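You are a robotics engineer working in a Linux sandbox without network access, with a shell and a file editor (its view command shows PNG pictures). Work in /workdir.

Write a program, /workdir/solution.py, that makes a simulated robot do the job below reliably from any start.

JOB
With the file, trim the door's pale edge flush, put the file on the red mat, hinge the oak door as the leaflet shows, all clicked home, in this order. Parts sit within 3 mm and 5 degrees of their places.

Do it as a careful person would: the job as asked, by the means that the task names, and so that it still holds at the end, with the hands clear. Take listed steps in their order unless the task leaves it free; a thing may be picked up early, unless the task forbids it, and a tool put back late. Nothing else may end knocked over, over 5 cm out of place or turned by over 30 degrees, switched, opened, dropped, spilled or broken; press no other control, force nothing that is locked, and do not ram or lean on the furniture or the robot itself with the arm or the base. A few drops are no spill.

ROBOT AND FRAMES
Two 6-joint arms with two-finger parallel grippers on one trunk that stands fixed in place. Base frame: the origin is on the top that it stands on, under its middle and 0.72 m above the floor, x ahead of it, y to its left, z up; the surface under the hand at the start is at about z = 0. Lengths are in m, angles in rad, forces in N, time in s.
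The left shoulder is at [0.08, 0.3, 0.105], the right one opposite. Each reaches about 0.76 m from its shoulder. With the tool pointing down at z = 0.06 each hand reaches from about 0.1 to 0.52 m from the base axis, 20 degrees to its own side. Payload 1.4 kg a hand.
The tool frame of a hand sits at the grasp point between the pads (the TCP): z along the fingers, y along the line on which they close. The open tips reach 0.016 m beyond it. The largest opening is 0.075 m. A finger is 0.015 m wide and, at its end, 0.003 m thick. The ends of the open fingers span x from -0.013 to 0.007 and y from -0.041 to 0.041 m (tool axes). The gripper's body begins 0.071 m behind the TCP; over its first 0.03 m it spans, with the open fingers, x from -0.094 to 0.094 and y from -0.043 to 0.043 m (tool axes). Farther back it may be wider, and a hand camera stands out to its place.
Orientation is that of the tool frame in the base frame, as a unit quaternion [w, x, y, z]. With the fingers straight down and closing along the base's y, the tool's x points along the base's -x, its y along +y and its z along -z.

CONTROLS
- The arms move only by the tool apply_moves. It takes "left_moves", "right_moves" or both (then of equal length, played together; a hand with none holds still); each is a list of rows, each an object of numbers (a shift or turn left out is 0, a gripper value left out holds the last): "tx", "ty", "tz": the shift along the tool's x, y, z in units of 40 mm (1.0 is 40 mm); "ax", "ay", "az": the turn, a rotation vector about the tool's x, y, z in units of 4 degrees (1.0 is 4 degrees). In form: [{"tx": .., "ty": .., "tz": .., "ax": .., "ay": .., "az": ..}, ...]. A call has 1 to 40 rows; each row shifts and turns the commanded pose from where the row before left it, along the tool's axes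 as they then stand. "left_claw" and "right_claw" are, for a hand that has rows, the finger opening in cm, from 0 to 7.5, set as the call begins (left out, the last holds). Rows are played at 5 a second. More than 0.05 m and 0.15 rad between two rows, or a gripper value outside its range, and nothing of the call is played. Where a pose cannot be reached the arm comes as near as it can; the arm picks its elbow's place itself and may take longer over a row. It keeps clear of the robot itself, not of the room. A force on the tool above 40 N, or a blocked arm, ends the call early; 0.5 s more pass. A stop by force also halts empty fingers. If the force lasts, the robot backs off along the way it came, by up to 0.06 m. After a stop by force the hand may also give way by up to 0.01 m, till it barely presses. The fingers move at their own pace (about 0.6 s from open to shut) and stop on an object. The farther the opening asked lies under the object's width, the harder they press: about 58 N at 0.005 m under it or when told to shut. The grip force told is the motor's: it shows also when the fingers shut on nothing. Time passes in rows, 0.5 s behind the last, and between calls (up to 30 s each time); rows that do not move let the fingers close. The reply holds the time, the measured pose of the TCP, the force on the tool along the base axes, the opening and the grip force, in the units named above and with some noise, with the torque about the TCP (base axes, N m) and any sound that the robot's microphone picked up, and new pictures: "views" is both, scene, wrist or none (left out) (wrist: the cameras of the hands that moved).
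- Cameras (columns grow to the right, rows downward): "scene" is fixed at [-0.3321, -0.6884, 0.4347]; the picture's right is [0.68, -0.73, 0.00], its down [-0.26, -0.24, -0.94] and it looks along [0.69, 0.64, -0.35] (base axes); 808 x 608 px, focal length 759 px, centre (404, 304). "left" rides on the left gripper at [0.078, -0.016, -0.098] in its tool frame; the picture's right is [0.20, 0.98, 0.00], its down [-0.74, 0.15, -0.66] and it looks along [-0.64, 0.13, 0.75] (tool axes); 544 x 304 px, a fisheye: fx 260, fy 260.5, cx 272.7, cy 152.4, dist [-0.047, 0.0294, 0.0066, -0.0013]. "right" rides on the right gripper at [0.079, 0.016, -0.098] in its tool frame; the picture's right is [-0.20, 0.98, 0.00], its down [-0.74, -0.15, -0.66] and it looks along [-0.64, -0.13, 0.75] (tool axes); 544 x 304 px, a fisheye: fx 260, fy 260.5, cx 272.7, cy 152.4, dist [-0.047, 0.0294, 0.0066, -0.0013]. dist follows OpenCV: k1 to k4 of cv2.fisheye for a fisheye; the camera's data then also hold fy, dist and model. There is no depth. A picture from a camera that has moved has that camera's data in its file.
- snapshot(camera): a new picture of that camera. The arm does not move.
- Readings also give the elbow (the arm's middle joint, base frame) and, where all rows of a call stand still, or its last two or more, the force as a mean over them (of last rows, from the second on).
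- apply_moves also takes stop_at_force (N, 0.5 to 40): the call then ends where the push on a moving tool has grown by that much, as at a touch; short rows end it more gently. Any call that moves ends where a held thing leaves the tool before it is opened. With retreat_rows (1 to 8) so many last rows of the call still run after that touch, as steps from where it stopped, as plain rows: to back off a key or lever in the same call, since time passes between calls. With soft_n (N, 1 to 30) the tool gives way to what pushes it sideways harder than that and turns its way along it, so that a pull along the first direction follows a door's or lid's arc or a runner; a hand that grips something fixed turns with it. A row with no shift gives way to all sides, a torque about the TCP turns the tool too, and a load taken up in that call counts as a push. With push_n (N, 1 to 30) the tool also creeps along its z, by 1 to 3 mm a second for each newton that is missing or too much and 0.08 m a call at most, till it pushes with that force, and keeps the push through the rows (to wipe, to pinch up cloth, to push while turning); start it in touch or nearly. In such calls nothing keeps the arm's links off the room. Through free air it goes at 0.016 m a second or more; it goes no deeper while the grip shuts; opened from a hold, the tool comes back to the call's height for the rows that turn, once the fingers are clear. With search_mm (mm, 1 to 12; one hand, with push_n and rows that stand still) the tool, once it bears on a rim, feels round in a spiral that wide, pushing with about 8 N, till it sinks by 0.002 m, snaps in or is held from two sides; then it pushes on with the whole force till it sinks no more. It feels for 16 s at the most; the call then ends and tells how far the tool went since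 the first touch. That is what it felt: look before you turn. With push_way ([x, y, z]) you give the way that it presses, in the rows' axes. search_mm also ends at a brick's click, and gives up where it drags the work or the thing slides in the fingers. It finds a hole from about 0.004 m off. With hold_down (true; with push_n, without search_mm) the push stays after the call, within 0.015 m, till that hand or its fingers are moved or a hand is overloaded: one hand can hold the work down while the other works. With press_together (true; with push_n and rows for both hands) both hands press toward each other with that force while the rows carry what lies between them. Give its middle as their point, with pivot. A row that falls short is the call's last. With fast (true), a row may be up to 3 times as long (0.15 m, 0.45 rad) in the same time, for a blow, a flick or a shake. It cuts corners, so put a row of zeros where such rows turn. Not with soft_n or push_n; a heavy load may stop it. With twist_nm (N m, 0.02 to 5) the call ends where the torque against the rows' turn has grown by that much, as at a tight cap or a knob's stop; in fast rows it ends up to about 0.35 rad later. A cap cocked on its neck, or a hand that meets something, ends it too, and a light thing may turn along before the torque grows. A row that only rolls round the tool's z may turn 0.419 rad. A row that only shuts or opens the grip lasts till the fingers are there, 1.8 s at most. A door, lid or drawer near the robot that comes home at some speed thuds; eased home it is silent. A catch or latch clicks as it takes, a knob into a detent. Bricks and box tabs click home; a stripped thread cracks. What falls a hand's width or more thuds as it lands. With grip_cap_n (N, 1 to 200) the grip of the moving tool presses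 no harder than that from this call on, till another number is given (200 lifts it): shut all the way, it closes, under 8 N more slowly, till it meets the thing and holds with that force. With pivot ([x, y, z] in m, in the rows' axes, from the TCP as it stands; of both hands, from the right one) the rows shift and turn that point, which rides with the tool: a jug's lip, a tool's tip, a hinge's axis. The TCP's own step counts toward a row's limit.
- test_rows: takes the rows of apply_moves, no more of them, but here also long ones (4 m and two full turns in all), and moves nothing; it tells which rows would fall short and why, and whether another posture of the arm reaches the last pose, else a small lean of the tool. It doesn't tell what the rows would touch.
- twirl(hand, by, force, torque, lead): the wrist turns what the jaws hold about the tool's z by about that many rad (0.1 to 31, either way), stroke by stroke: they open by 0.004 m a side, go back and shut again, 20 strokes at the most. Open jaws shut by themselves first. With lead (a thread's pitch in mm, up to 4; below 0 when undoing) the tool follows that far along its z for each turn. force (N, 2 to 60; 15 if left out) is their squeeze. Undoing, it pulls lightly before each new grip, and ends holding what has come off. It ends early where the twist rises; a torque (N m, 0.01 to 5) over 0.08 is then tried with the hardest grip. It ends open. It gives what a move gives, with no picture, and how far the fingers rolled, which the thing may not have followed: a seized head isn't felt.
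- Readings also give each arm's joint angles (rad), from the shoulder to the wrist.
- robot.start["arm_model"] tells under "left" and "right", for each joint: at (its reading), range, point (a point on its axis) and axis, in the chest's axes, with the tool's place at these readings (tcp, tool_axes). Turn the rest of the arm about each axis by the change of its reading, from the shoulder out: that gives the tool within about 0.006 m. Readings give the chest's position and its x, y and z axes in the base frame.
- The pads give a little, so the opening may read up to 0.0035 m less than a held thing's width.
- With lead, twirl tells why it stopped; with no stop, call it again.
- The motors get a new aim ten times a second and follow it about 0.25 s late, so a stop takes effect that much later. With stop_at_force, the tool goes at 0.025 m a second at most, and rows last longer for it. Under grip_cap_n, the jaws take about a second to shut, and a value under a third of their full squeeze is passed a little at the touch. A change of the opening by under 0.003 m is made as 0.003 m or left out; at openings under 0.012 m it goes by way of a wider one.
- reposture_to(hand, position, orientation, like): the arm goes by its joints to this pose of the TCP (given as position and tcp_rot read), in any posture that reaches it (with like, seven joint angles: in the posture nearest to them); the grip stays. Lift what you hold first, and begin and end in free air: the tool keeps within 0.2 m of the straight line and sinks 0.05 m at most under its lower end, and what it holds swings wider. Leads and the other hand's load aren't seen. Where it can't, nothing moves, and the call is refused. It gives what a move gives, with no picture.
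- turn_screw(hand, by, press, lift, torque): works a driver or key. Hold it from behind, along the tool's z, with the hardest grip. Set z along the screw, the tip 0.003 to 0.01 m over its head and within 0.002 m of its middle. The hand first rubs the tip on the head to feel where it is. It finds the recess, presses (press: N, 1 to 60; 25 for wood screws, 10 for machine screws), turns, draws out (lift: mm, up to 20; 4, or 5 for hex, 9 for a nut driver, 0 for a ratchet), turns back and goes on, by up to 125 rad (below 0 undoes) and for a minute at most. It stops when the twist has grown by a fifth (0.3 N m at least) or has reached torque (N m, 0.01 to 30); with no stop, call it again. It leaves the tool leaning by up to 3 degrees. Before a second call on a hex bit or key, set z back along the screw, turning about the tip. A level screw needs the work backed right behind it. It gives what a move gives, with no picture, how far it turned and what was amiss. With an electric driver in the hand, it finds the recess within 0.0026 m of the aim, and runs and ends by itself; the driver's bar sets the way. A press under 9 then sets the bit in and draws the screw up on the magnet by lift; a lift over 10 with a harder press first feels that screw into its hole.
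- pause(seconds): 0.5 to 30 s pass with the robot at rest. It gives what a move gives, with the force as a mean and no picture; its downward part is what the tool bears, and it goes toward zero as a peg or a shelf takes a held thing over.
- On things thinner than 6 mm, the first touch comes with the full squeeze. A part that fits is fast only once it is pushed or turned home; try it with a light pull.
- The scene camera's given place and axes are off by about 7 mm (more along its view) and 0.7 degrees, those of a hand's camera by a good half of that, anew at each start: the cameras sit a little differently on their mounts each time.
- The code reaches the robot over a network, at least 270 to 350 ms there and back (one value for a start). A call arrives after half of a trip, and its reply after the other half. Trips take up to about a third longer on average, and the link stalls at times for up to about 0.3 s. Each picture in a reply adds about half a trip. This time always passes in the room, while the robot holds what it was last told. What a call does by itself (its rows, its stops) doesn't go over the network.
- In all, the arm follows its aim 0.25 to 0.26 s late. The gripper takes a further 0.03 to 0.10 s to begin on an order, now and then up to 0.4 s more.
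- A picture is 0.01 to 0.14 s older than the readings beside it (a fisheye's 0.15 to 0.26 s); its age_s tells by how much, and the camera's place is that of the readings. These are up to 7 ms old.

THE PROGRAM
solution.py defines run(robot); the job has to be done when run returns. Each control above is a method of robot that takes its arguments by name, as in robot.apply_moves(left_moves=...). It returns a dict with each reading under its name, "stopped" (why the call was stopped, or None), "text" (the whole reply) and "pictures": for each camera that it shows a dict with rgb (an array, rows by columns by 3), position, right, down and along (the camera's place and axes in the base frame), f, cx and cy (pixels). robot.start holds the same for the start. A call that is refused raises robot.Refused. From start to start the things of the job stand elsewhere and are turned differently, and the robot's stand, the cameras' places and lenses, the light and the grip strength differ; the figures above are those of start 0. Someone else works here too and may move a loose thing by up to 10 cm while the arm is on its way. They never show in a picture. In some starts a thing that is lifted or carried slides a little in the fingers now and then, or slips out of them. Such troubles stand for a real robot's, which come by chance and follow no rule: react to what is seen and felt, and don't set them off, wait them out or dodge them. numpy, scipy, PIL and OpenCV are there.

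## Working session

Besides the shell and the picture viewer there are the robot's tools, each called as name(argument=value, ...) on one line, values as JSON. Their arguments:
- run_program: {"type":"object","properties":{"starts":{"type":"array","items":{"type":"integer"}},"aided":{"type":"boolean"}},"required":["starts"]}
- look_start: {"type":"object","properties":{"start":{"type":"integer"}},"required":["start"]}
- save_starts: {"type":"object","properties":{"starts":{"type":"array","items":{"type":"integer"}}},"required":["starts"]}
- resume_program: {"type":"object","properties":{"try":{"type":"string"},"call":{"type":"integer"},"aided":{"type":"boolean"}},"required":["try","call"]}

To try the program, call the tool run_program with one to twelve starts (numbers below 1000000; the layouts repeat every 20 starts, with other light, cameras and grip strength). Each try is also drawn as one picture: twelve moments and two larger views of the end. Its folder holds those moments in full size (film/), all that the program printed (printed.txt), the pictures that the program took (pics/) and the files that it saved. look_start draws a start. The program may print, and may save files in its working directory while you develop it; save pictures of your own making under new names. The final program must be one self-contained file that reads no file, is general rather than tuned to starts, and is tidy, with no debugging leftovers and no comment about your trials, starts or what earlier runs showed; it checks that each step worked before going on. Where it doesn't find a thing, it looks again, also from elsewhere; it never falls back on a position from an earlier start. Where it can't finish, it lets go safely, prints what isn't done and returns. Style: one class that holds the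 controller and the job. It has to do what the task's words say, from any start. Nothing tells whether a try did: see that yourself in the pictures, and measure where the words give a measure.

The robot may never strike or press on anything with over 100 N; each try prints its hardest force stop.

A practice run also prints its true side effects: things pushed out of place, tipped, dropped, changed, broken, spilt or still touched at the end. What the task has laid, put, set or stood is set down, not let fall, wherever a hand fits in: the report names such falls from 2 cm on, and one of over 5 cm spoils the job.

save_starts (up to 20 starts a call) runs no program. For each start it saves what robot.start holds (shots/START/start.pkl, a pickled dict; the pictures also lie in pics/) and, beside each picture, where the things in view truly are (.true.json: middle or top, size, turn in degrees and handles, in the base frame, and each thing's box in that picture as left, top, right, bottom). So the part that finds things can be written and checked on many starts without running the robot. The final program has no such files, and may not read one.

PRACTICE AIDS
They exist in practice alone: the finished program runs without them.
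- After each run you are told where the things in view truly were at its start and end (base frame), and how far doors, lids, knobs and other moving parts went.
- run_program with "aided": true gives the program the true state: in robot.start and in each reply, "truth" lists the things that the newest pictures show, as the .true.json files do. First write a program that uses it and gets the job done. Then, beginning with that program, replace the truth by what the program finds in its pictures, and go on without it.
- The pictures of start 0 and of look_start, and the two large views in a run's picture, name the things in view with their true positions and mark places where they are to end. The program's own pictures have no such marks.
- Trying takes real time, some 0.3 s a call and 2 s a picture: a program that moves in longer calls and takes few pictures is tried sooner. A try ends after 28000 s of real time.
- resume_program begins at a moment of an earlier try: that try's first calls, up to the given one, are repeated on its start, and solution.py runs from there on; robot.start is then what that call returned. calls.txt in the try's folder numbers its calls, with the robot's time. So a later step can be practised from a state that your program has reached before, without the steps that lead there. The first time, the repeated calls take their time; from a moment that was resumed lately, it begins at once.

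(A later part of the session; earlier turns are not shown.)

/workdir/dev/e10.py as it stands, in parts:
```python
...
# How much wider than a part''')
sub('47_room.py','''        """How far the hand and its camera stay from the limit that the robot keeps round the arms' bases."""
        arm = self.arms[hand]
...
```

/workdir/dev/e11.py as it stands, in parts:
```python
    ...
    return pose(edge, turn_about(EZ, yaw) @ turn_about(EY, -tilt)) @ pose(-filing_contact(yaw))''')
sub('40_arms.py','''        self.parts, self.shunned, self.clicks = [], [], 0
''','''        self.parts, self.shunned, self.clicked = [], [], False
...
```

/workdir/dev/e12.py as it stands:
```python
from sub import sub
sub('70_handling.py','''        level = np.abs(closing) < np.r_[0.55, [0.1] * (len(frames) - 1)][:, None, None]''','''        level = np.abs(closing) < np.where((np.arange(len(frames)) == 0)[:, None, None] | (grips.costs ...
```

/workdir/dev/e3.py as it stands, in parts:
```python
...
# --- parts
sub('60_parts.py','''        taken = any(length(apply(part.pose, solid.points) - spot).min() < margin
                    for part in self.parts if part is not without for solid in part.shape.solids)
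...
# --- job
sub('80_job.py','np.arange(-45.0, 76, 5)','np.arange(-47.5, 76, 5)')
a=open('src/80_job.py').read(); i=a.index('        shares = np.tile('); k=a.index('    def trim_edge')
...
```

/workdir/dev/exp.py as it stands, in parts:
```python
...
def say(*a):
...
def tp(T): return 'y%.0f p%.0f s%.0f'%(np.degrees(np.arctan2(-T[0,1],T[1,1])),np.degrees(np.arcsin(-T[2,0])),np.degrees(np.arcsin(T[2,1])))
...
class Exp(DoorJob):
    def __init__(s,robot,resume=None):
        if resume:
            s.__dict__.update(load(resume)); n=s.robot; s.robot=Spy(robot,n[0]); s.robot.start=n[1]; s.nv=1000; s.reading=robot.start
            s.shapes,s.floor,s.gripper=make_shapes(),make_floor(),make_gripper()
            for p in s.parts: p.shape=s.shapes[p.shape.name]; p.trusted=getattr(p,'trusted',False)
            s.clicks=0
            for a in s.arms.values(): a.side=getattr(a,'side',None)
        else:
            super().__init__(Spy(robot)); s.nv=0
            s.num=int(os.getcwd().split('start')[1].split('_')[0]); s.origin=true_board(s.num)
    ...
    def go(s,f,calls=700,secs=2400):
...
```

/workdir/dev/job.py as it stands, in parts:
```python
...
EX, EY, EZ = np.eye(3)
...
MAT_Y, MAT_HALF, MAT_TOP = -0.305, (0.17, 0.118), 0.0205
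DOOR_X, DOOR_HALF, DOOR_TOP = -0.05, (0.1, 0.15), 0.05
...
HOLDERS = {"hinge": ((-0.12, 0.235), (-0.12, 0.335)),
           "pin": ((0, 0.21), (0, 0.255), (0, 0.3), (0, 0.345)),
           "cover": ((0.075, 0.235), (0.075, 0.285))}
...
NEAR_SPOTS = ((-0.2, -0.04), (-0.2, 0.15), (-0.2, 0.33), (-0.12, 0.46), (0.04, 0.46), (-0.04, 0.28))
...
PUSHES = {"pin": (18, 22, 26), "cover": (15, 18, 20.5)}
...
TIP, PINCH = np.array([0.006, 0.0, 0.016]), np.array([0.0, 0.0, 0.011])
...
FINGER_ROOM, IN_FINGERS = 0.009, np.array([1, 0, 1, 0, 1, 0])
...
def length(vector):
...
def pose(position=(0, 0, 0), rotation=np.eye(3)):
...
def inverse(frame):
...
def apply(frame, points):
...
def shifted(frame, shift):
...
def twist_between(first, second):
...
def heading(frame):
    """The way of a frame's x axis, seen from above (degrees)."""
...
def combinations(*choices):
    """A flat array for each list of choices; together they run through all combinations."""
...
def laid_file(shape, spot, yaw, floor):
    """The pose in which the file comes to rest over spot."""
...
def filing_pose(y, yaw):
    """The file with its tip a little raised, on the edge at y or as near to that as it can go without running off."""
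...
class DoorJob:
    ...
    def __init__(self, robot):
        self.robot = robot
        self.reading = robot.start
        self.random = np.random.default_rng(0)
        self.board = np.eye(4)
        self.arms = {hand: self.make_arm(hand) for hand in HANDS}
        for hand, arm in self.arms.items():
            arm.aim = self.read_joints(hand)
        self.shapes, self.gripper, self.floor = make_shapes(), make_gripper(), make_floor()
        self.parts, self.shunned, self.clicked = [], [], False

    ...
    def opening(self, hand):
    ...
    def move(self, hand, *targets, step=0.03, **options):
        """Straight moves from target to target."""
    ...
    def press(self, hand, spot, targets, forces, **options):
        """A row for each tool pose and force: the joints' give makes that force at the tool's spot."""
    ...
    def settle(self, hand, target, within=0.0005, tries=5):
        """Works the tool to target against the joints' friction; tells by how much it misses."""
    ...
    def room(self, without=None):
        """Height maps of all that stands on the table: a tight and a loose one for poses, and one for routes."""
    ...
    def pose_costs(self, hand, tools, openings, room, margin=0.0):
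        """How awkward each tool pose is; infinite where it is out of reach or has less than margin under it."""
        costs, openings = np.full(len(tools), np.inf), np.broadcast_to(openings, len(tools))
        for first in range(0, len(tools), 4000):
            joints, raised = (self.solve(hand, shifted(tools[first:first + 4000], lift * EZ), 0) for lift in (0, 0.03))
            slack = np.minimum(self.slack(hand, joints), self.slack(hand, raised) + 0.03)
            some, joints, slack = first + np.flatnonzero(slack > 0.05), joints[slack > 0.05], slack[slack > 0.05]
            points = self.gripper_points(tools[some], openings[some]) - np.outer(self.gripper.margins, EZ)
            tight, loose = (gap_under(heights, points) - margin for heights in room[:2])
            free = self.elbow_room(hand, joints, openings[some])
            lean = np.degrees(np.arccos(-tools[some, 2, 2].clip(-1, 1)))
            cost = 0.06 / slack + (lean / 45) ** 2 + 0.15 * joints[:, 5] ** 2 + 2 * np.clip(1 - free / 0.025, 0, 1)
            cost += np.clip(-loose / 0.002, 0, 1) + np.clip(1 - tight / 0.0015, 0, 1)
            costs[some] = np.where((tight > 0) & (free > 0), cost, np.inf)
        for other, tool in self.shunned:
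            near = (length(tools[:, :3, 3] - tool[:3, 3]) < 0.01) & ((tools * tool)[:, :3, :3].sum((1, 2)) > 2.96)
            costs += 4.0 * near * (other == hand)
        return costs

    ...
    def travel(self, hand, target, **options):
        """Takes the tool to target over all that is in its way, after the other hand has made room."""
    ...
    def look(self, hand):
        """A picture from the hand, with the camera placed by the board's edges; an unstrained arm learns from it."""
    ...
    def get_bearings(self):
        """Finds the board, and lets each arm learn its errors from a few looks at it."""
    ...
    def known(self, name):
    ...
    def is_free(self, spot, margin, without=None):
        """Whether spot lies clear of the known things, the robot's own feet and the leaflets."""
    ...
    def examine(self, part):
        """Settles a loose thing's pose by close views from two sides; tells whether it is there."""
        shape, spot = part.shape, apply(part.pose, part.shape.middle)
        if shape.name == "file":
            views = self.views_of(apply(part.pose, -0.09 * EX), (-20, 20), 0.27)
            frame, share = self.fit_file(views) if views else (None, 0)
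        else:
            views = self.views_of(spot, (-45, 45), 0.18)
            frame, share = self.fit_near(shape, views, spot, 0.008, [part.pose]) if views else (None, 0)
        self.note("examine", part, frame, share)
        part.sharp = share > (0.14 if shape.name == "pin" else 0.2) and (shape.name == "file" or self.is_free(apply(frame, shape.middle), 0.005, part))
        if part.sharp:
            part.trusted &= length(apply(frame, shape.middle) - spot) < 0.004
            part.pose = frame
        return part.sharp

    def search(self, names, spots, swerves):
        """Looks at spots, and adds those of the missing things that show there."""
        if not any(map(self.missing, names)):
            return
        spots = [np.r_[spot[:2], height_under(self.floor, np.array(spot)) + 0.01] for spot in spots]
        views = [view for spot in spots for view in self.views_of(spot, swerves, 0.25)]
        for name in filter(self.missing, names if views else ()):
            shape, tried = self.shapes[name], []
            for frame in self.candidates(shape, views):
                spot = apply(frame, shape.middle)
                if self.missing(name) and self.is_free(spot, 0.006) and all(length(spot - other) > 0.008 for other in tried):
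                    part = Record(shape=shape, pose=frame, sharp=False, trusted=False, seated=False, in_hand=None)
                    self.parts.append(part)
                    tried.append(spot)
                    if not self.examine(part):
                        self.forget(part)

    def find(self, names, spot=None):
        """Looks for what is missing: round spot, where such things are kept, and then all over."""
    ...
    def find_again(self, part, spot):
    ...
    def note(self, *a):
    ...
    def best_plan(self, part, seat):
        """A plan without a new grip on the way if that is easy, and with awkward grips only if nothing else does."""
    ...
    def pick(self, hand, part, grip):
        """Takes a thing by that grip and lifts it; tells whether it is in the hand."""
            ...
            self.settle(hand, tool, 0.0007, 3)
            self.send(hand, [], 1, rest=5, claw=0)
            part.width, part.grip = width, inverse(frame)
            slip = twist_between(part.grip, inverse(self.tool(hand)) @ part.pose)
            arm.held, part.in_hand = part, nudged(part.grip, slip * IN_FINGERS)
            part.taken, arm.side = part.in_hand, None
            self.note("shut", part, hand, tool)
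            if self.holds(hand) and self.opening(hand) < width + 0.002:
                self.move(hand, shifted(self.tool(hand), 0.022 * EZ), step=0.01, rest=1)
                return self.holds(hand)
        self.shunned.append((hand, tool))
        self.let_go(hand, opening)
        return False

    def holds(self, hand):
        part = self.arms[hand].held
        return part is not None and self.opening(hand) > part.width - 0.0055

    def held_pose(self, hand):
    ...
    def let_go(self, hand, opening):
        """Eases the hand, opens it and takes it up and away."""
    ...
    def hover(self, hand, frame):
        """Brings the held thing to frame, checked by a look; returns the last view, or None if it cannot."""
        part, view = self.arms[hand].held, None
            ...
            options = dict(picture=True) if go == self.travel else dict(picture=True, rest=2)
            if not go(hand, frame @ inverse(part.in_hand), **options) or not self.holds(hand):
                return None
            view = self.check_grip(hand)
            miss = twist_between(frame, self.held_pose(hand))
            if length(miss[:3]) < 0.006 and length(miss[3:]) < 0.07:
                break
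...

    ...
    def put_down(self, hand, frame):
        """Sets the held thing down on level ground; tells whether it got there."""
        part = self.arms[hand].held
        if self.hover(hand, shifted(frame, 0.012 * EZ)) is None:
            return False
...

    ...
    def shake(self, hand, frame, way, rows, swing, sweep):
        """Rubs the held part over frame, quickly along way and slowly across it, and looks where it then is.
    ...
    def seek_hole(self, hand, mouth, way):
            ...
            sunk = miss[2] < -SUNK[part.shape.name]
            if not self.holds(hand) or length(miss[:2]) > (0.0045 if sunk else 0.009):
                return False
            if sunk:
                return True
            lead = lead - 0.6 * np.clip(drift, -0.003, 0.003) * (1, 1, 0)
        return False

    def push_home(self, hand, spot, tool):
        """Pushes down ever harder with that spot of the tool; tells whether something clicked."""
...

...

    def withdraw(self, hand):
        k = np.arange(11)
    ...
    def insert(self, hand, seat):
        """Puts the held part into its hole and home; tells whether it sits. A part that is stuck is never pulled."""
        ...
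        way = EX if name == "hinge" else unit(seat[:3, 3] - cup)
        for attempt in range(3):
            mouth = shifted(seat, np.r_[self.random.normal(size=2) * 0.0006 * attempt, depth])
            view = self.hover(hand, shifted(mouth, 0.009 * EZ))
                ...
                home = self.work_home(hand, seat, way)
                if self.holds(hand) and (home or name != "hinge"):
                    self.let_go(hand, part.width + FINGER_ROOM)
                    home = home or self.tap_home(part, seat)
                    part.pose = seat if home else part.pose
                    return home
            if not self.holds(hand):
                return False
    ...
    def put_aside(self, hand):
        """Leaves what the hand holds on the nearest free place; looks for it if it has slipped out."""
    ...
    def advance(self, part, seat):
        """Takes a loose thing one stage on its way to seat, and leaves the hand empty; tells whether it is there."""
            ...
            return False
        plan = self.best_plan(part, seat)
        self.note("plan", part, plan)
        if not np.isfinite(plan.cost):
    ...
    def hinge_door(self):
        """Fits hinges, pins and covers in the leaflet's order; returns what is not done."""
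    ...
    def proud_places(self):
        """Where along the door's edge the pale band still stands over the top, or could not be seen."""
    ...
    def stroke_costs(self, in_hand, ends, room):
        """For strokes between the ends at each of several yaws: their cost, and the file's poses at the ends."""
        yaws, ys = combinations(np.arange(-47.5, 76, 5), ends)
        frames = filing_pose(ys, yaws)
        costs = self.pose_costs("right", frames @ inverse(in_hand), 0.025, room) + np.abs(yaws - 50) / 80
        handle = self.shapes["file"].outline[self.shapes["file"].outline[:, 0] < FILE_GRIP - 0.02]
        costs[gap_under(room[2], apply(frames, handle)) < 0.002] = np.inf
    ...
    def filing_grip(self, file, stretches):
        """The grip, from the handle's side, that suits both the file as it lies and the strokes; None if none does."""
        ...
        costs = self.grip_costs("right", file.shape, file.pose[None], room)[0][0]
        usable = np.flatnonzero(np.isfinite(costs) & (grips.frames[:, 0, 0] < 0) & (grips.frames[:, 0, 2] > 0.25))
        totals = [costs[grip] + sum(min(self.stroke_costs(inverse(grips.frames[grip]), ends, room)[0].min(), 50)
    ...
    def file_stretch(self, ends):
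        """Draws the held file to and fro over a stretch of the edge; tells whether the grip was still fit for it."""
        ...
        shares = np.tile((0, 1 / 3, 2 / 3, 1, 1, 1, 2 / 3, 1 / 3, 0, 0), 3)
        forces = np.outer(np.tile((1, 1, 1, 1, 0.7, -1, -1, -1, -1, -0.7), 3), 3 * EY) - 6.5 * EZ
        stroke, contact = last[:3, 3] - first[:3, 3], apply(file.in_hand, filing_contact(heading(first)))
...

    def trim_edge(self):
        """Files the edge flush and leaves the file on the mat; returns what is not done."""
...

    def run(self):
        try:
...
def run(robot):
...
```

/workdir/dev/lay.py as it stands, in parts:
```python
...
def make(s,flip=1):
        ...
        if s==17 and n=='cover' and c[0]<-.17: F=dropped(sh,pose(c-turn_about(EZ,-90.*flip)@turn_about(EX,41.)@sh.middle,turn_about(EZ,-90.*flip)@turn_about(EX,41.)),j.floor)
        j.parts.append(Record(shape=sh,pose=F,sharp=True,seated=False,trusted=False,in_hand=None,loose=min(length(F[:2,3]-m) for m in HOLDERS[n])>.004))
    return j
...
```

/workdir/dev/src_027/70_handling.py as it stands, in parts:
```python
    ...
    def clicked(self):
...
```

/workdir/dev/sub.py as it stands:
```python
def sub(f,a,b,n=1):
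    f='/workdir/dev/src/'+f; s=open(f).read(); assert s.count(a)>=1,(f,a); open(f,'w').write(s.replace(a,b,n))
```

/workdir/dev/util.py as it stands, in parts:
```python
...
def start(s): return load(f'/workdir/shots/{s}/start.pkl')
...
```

```bash
cd /workdir/dev; cat > e14.py <<'EOF'
from sub import sub
import re
def between(f,a,b,new):
    p='/workdir/dev/src/'+f; s=open(p).read(); i=s.index(a); k=s.index(b,i) if b else len(s); open(p,'w').write(s[:i]+new+s[k:])
sub('47_room.py','''            near = (length(tools[:, :3, 3] - tool[:3, 3]) < 0.01) & ((tools * tool)[:, :3, :3].sum((1, 2)) > 2.96)
            costs += 4.0 * near * (other == hand)
''','''            apart = length(tools[:, :3, 3] - tool[:3, 3]) / 0.03 + (3 - (tools * tool)[:, :3, :3].sum((1, 2))) / 0.15
            costs += 6 * np.clip(1 - apart, 0, 1) * (other == hand)
''')
sub('70_handling.py','''                self.move(hand, shifted(self.tool(hand), 0.022 * EZ), step=0.01, rest=1)
                return self.holds(hand)
''','''                self.move(hand, shifted(self.tool(hand), 0.022 * EZ), step=0.01, rest=2)
                if self.tool(hand)[2, 3] > tool[2, 3] + 0.01:
                    return self.holds(hand)
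''')
sub('70_handling.py','''            if not go(hand, frame @ inverse(part.in_hand), **options) or not self.holds(hand):
                return None
''','''            if not go(hand, frame @ inverse(part.in_hand), **options) or not self.holds(hand):
                self.shunned += [(hand, frame @ inverse(part.in_hand))] * self.holds(hand)
                return None
''')
sub('70_handling.py','''            if not self.holds(hand) or length(miss[:2]) > (0.0045 if sunk else 0.009):
                return False
            if sunk:
                return True
''','''            if self.clicked or not self.holds(hand) or length(miss[:2]) > (0.0045 if sunk else 0.009):
                return self.clicked
            if sunk:
                return True
''')
between('70_handling.py','    def push_home(','    def withdraw(','''    def push_home(self, hand, name, spot, tool):
        """Pushes down ever harder with that spot of the tool until the part clicks, and eases off again."""
        for force in PUSHES[name]:
            if self.clicked or not self.press(hand, spot, tool, np.outer(force - np.array([6, 3, 0]), -EZ), rest=3):
                break
            self.note("push", hand, tool, force)
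        self.press(hand, spot, tool, np.outer((12, 7, 3), -EZ), rest=1)

    def work_home(self, hand, seat, way):
        """Shakes the held part down its hole and pushes it, unless the tool leans too far; tells whether it sits."""
        part = self.arms[hand].held
        for swing in (1.2, 1.7):
            if self.clicked or not self.holds(hand):
                break
            level = 0 if part.shape.name == "hinge" else max(self.held_pose(hand)[2, 3] - seat[2, 3], 0)
            self.shake(hand, shifted(seat, level * EZ), way, 20, swing, swing)
            frame = self.held_pose(hand)
            if part.shape.name == "hinge":
                if length(frame[:3, 3] - seat[:3, 3]) < 0.004 and frame[2, 2] > np.cos(np.radians(5)):
                    return self.holds(hand)
            elif self.clicked or self.tool(hand)[2, 2] > -0.85:
                break
            else:
                tool = pose(frame[:3, 3], seat[:3, :3]) @ inverse(part.in_hand)
                self.push_home(hand, part.shape.name, part.in_hand[:3, 3], tool)
        return self.clicked

    def tap_home(self, part, seat):
        """Pushes with shut fingertips on a part that stands in its hole; tells whether it clicked."""
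        top = seat[:3, 3] + part.shape.corners[:, 2].max() * EZ - 0.005 * EX * (part.shape.name == "cover")
        for swing in (0, 1.2, 2):
            plan = self.plan(Record(**dict(vars(part), pose=seat)), seat, False, without=part)
            hand, rotation = plan.hand, (plan.target @ part.shape.grips.frames[plan.grip])[:3, :3]
            tip = TIP - 0.0045 * (1 + np.clip(10 * rotation[2, 0], -1, 1)) * EX
            tool = pose(top + 0.003 * EZ, rotation) @ pose(-tip)
            if self.clicked or not np.isfinite(plan.cost):
                break
            if not self.travel(hand, shifted(tool, 0.018 * EZ), claw=0, picture=True):
                self.shunned.append((hand, tool))
                continue
            self.look(hand)
            self.settle(hand, shifted(tool, 0.008 * EZ), 0.001, 2)
            k = np.arange(14 if swing else 3)
            rub = swing * np.c_[(-1) ** (k // 2), (-1) ** (k // 3), 0 * k] * (k < 12)[:, None]
            touched = self.move(hand, tool, step=0.004) and self.press(hand, tip, tool, rub - 7 * EZ, rest=1)
            gone = apply(self.tool(hand), tip)[2] < top[2] - 0.0045
            self.note("tap", (apply(self.tool(hand), tip) - top) * 1000)
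            if touched and not gone:
                self.push_home(hand, part.shape.name, tip, tool)
            self.move(hand, shifted(tool, 0.025 * EZ), step=0.01)
            if gone:
                part.in_hole = False
                break
        return self.clicked

''')
sub('70_handling.py','''        for attempt in range(3):
            mouth =''','''        self.clicked = False
        for attempt in range(3):
            mouth =''')
sub('70_handling.py','''                if self.holds(hand) and (home or name != "hinge"):
                    self.let_go(hand, part.width + FINGER_ROOM)
                    home = home or self.tap_home(part, seat)
                    part.pose = seat if home else part.pose
                    return home
''','''                if home or name != "hinge":
                    self.let_go(hand, part.width + FINGER_ROOM)
                    part.pose, part.in_hole = seat, name != "hinge"
                    return home or self.tap_home(part, seat)
''')
sub('60_parts.py','''        part.sharp = share > (0.14 if shape.name == "pin" else 0.2) and (shape.name == "file" or self.is_free(apply(frame, shape.middle), 0.005, part))
        if part.sharp:
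            part.trusted &= length(apply(frame, shape.middle) - spot) < 0.004
            part.pose = frame
        return part.sharp
''','''        if share < (0.14 if shape.name == "pin" else 0.2):
            return False
        moved = apply(frame, shape.middle) - spot
        part.in_hole &= length(moved[:2]) < 0.004 and frame[2, 2] > 0.94
        part.trusted &= length(moved) < 0.004
        part.pose, part.sharp = frame, shape.name == "file" or part.in_hole or self.is_free(spot + moved, 0.005, part)
        return part.sharp
''')
sub('60_parts.py','sharp=False, trusted=False, seated=False, in_hand=None)','sharp=False, trusted=False, in_hole=False, seated=False, in_hand=None)')
sub('80_job.py','''        plan = self.best_plan(part, seat)
''','''        if part.in_hole:
            part.sharp, part.seated = False, self.tap_home(part, seat)
            return part.seated
        plan = self.best_plan(part, seat)
''')
sub('80_job.py','''        yaws, ys = combinations(np.arange(-47.5, 76, 5), ends)
        frames = filing_pose(ys, yaws)
        costs = self.pose_costs("right", frames @ inverse(in_hand), 0.025, room) + np.abs(yaws - 50) / 80
''','''        yaws, short, ys = combinations(np.arange(-47.5, 76, 5), (0, 0.01, 0.02, 0.03), ends)
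        frames = shifted(filing_pose(ys, yaws), -np.outer(short, EY))
        costs = self.pose_costs("right", frames @ inverse(in_hand), 0.025, room) + np.abs(yaws - 50) / 80 + 300 * short
''')
sub('80_job.py','''(grips.frames[:, 0, 2] > 0.25))''','''(abs(grips.frames[:, 0, 2] - 0.4) < 0.15))''')
sub('80_job.py','''3), 3 * EY) - 6.5 * EZ''','''3), 3 * EY) + (0.6, 0, -6.5)''')
between('80_job.py','    def trim_edge(','    def run(self)','''    def find_file(self):
        """The file, where it was just seen; None if it is nowhere."""
        for _ in range(3):
            self.find(["file"])
            for file in self.known("file"):
                if file.sharp or self.examine(file):
                    return file
                self.find_again(file, file.pose[:3, 3])
        return None

    def trim_edge(self):
        """Files the edge flush; returns what is not done."""
        bounds = np.linspace(-DOOR_HALF[1], DOOR_HALF[1], 7)
        todo = stretches = [(first - 0.005, last + 0.005) for first, last in zip(bounds, bounds[1:])]
        for _ in range(20):
            file = self.find_file()
            if file is None:
                return "the file was not found"
            grip = self.filing_grip(file, todo)
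            if grip is None:
                self.advance(file, self.file_place)
            elif self.pick("right", file, grip):
                while todo and self.file_stretch(todo[0]):
                    todo = todo[1:]
                self.put_down("right", self.file_place)
            self.put_aside("right")
            if not todo:
                places = self.proud_places()
                todo = [ends for ends in stretches if ((places > ends[0] + 0.004) & (places < ends[1] - 0.004)).any()]
            if not todo:
                return None
        return "the edge is not flush all along"

    def put_file_back(self):
        """Makes sure that the file lies on the mat; returns what is not done."""
        for _ in range(8):
            for file in self.known("file"):
                file.sharp = False
            file = self.find_file()
            if file is None:
                return "the file was not found again"
            if (np.abs(twist_between(self.file_place, file.pose)) < (0.022, 0.028, 0.006, 0.2, 0.06, 0.2)).all():
                return None
            self.advance(file, self.file_place)
        return "the file is not on the mat"

    def do_job(self):
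        """Returns what is not done, or None."""
        if not self.get_bearings():
            return "the job board was not found"
        self.search(list(HOLDERS), NEAR_SPOTS, (0,))
        trouble = self.trim_edge() or self.put_file_back()
        if trouble:
            return trouble + ", so the door is not hinged"
        self.find(list(HOLDERS))
        return self.hinge_door() or self.put_file_back()

''')
sub('40_arms.py','''        self.parts, self.shunned''','''        self.file_place = laid_file(self.shapes["file"], (0, MAT_Y, 0), 30.0, self.floor)
        self.parts, self.shunned''')
sub('70_handling.py','''        if self.hover(hand, shifted(frame, 0.012 * EZ)) is None:''','''        if not self.holds(hand) or self.hover(hand, shifted(frame, 0.012 * EZ)) is None:''')
sub('70_handling.py','''        return part is not None and self.opening(hand) > part.width - 0.0055''','''        return part is not None and bool(self.opening(hand) > part.width - 0.0055)''')
EOF
python e14.py; sed -i 's/p.trusted=getattr(p,.trusted.,False)/p.in_hole=getattr(p,"in_hole",False)/; s/            s.clicks=0/            s.clicked=False; s.file_place=laid_file(s.shapes["file"],(0,MAT_Y,0),30.,s.floor)/' exp.py; sed -i 's/trusted=False,in_hand=None/trusted=False,in_hole=False,in_hand=None/' lay.py; sh build.sh; grep -n "clicks" job.py exp.py
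cat > t31.py <<'EOF'
from tv import *
import time
j=Exp(Record(start=start(6),Refused=Exception),resume='/workdir/runs/023_start26/ck_trim.pkl')
f=j.shapes['file']
bounds = np.linspace(-DOOR_HALF[1], DOOR_HALF[1], 7)
st = [(first - 0.005, last + 0.005) for first, last in zip(bounds, bounds[1:])]
rest=j.file_place
for bx,by in ((.319,.08),(.369,.13),(.319,-.02),(.369,-.07),(.319,.13),(.319,-.07)):
    j.board=pose((bx,by,0)); j.parts=[]; j.arms['right'].errors[:2]=0
    p=Record(shape=f,pose=rest,sharp=True,seated=False,in_hand=None); j.parts=[p]; room=j.room(p)
    t=time.time(); g=j.filing_grip(p,st); t=time.time()-t
    if g is None: print(bx,by,None); continue
    G=f.grips.frames[g]; out=[]
    for e in st:
        c,F=j.stroke_costs(inverse(G),e,room); out.append('%d(%.1f,%d)'%(heading(F[c.argmin(),0]),c.min(),c.argmin()%4))
    print(bx,by,g,tp(rest@G),out,'%.1f s'%t)
EOF
OMP_NUM_THREADS=1 python t31.py
```

```text
job.py:1550:        """Pushes down ever harder with that spot of the tool until the part clicks, and eases off again."""
0.319 0.08 40 y30 p19 s0 ['52(0.8,0)', '57(0.9,0)', '67(1.1,0)', '62(1.0,0)', '67(1.1,0)', '47(1.6,0)'] 0.3 s
0.369 0.13 38 y30 p26 s0 ['52(1.2,0)', '52(1.2,0)', '52(1.2,0)', '52(1.2,0)', '52(1.3,0)', '52(1.9,0)'] 0.3 s
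0.319 -0.02 40 y30 p19 s0 ['17(1.8,0)', '42(1.0,0)', '52(0.8,0)', '57(0.9,0)', '67(1.1,0)', '67(1.1,0)'] 0.3 s
0.369 -0.07 39 y30 p23 s0 ['-7(2.7,0)', '12(2.0,0)', '32(1.4,0)', '52(1.0,0)', '52(0.9,0)', '52(0.9,0)'] 0.3 s
0.319 0.13 40 y30 p19 s0 ['57(0.9,0)', '67(1.1,0)', '62(1.0,0)', '67(1.1,0)', '52(8.5,1)', '52(21.0,3)'] 0.3 s
0.319 -0.07 40 y30 p19 s0 ['-7(3.9,0)', '17(1.8,0)', '42(1.0,0)', '52(0.8,0)', '57(0.9,0)', '62(1.0,0)'] 0.3 s
```

```bash
cd /workdir/dev; cat > e15.py <<'EOF'
from sub import sub
sub('80_job.py','''        if part.in_hole:
            part.sharp, part.seated = False, self.tap_home(part, seat)
''','''        if part.in_hole:
            part.sharp = self.clicked = False
            part.seated = self.tap_home(part, seat)
''')
sub('80_job.py','''            part.seated = self.tap_home(part, seat)
            return part.seated
''','''            part.seated = self.tap_home(part, seat)
            part.pose = seat if part.seated else part.pose
            return part.seated
''')
EOF
python e15.py; sh build.sh
cat > full.py <<'EOF'
import sys, os; sys.path.insert(0,'/workdir/dev')
from exp import *
class E(Exp):
    def work_home(s,hand,seat,way):
        ok=super().work_home(hand,seat,way); p=s.arms[hand].held
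        if ok and p.shape.name=='hinge' and s.num in (162,163):
            T=pose(s.held_pose(hand)[:3,3],seat[:3,:3])@inverse(p.in_hand)
            for f in (16,22,28):
                s.press(hand,p.in_hand[:3,3],T,np.outer((f-6,f-3,f),-EZ),rest=3); say('   hinge push',f,s.clicked,s.reading[hand+'_force'])
            s.press(hand,p.in_hand[:3,3],T,np.outer((18,12,7,3),-EZ),rest=1)
        return ok
def run(robot):
    j=E(robot); j.go(j.run,900,3000)
EOF
cp full.py ../solution.py
```

```text
(no output)
```

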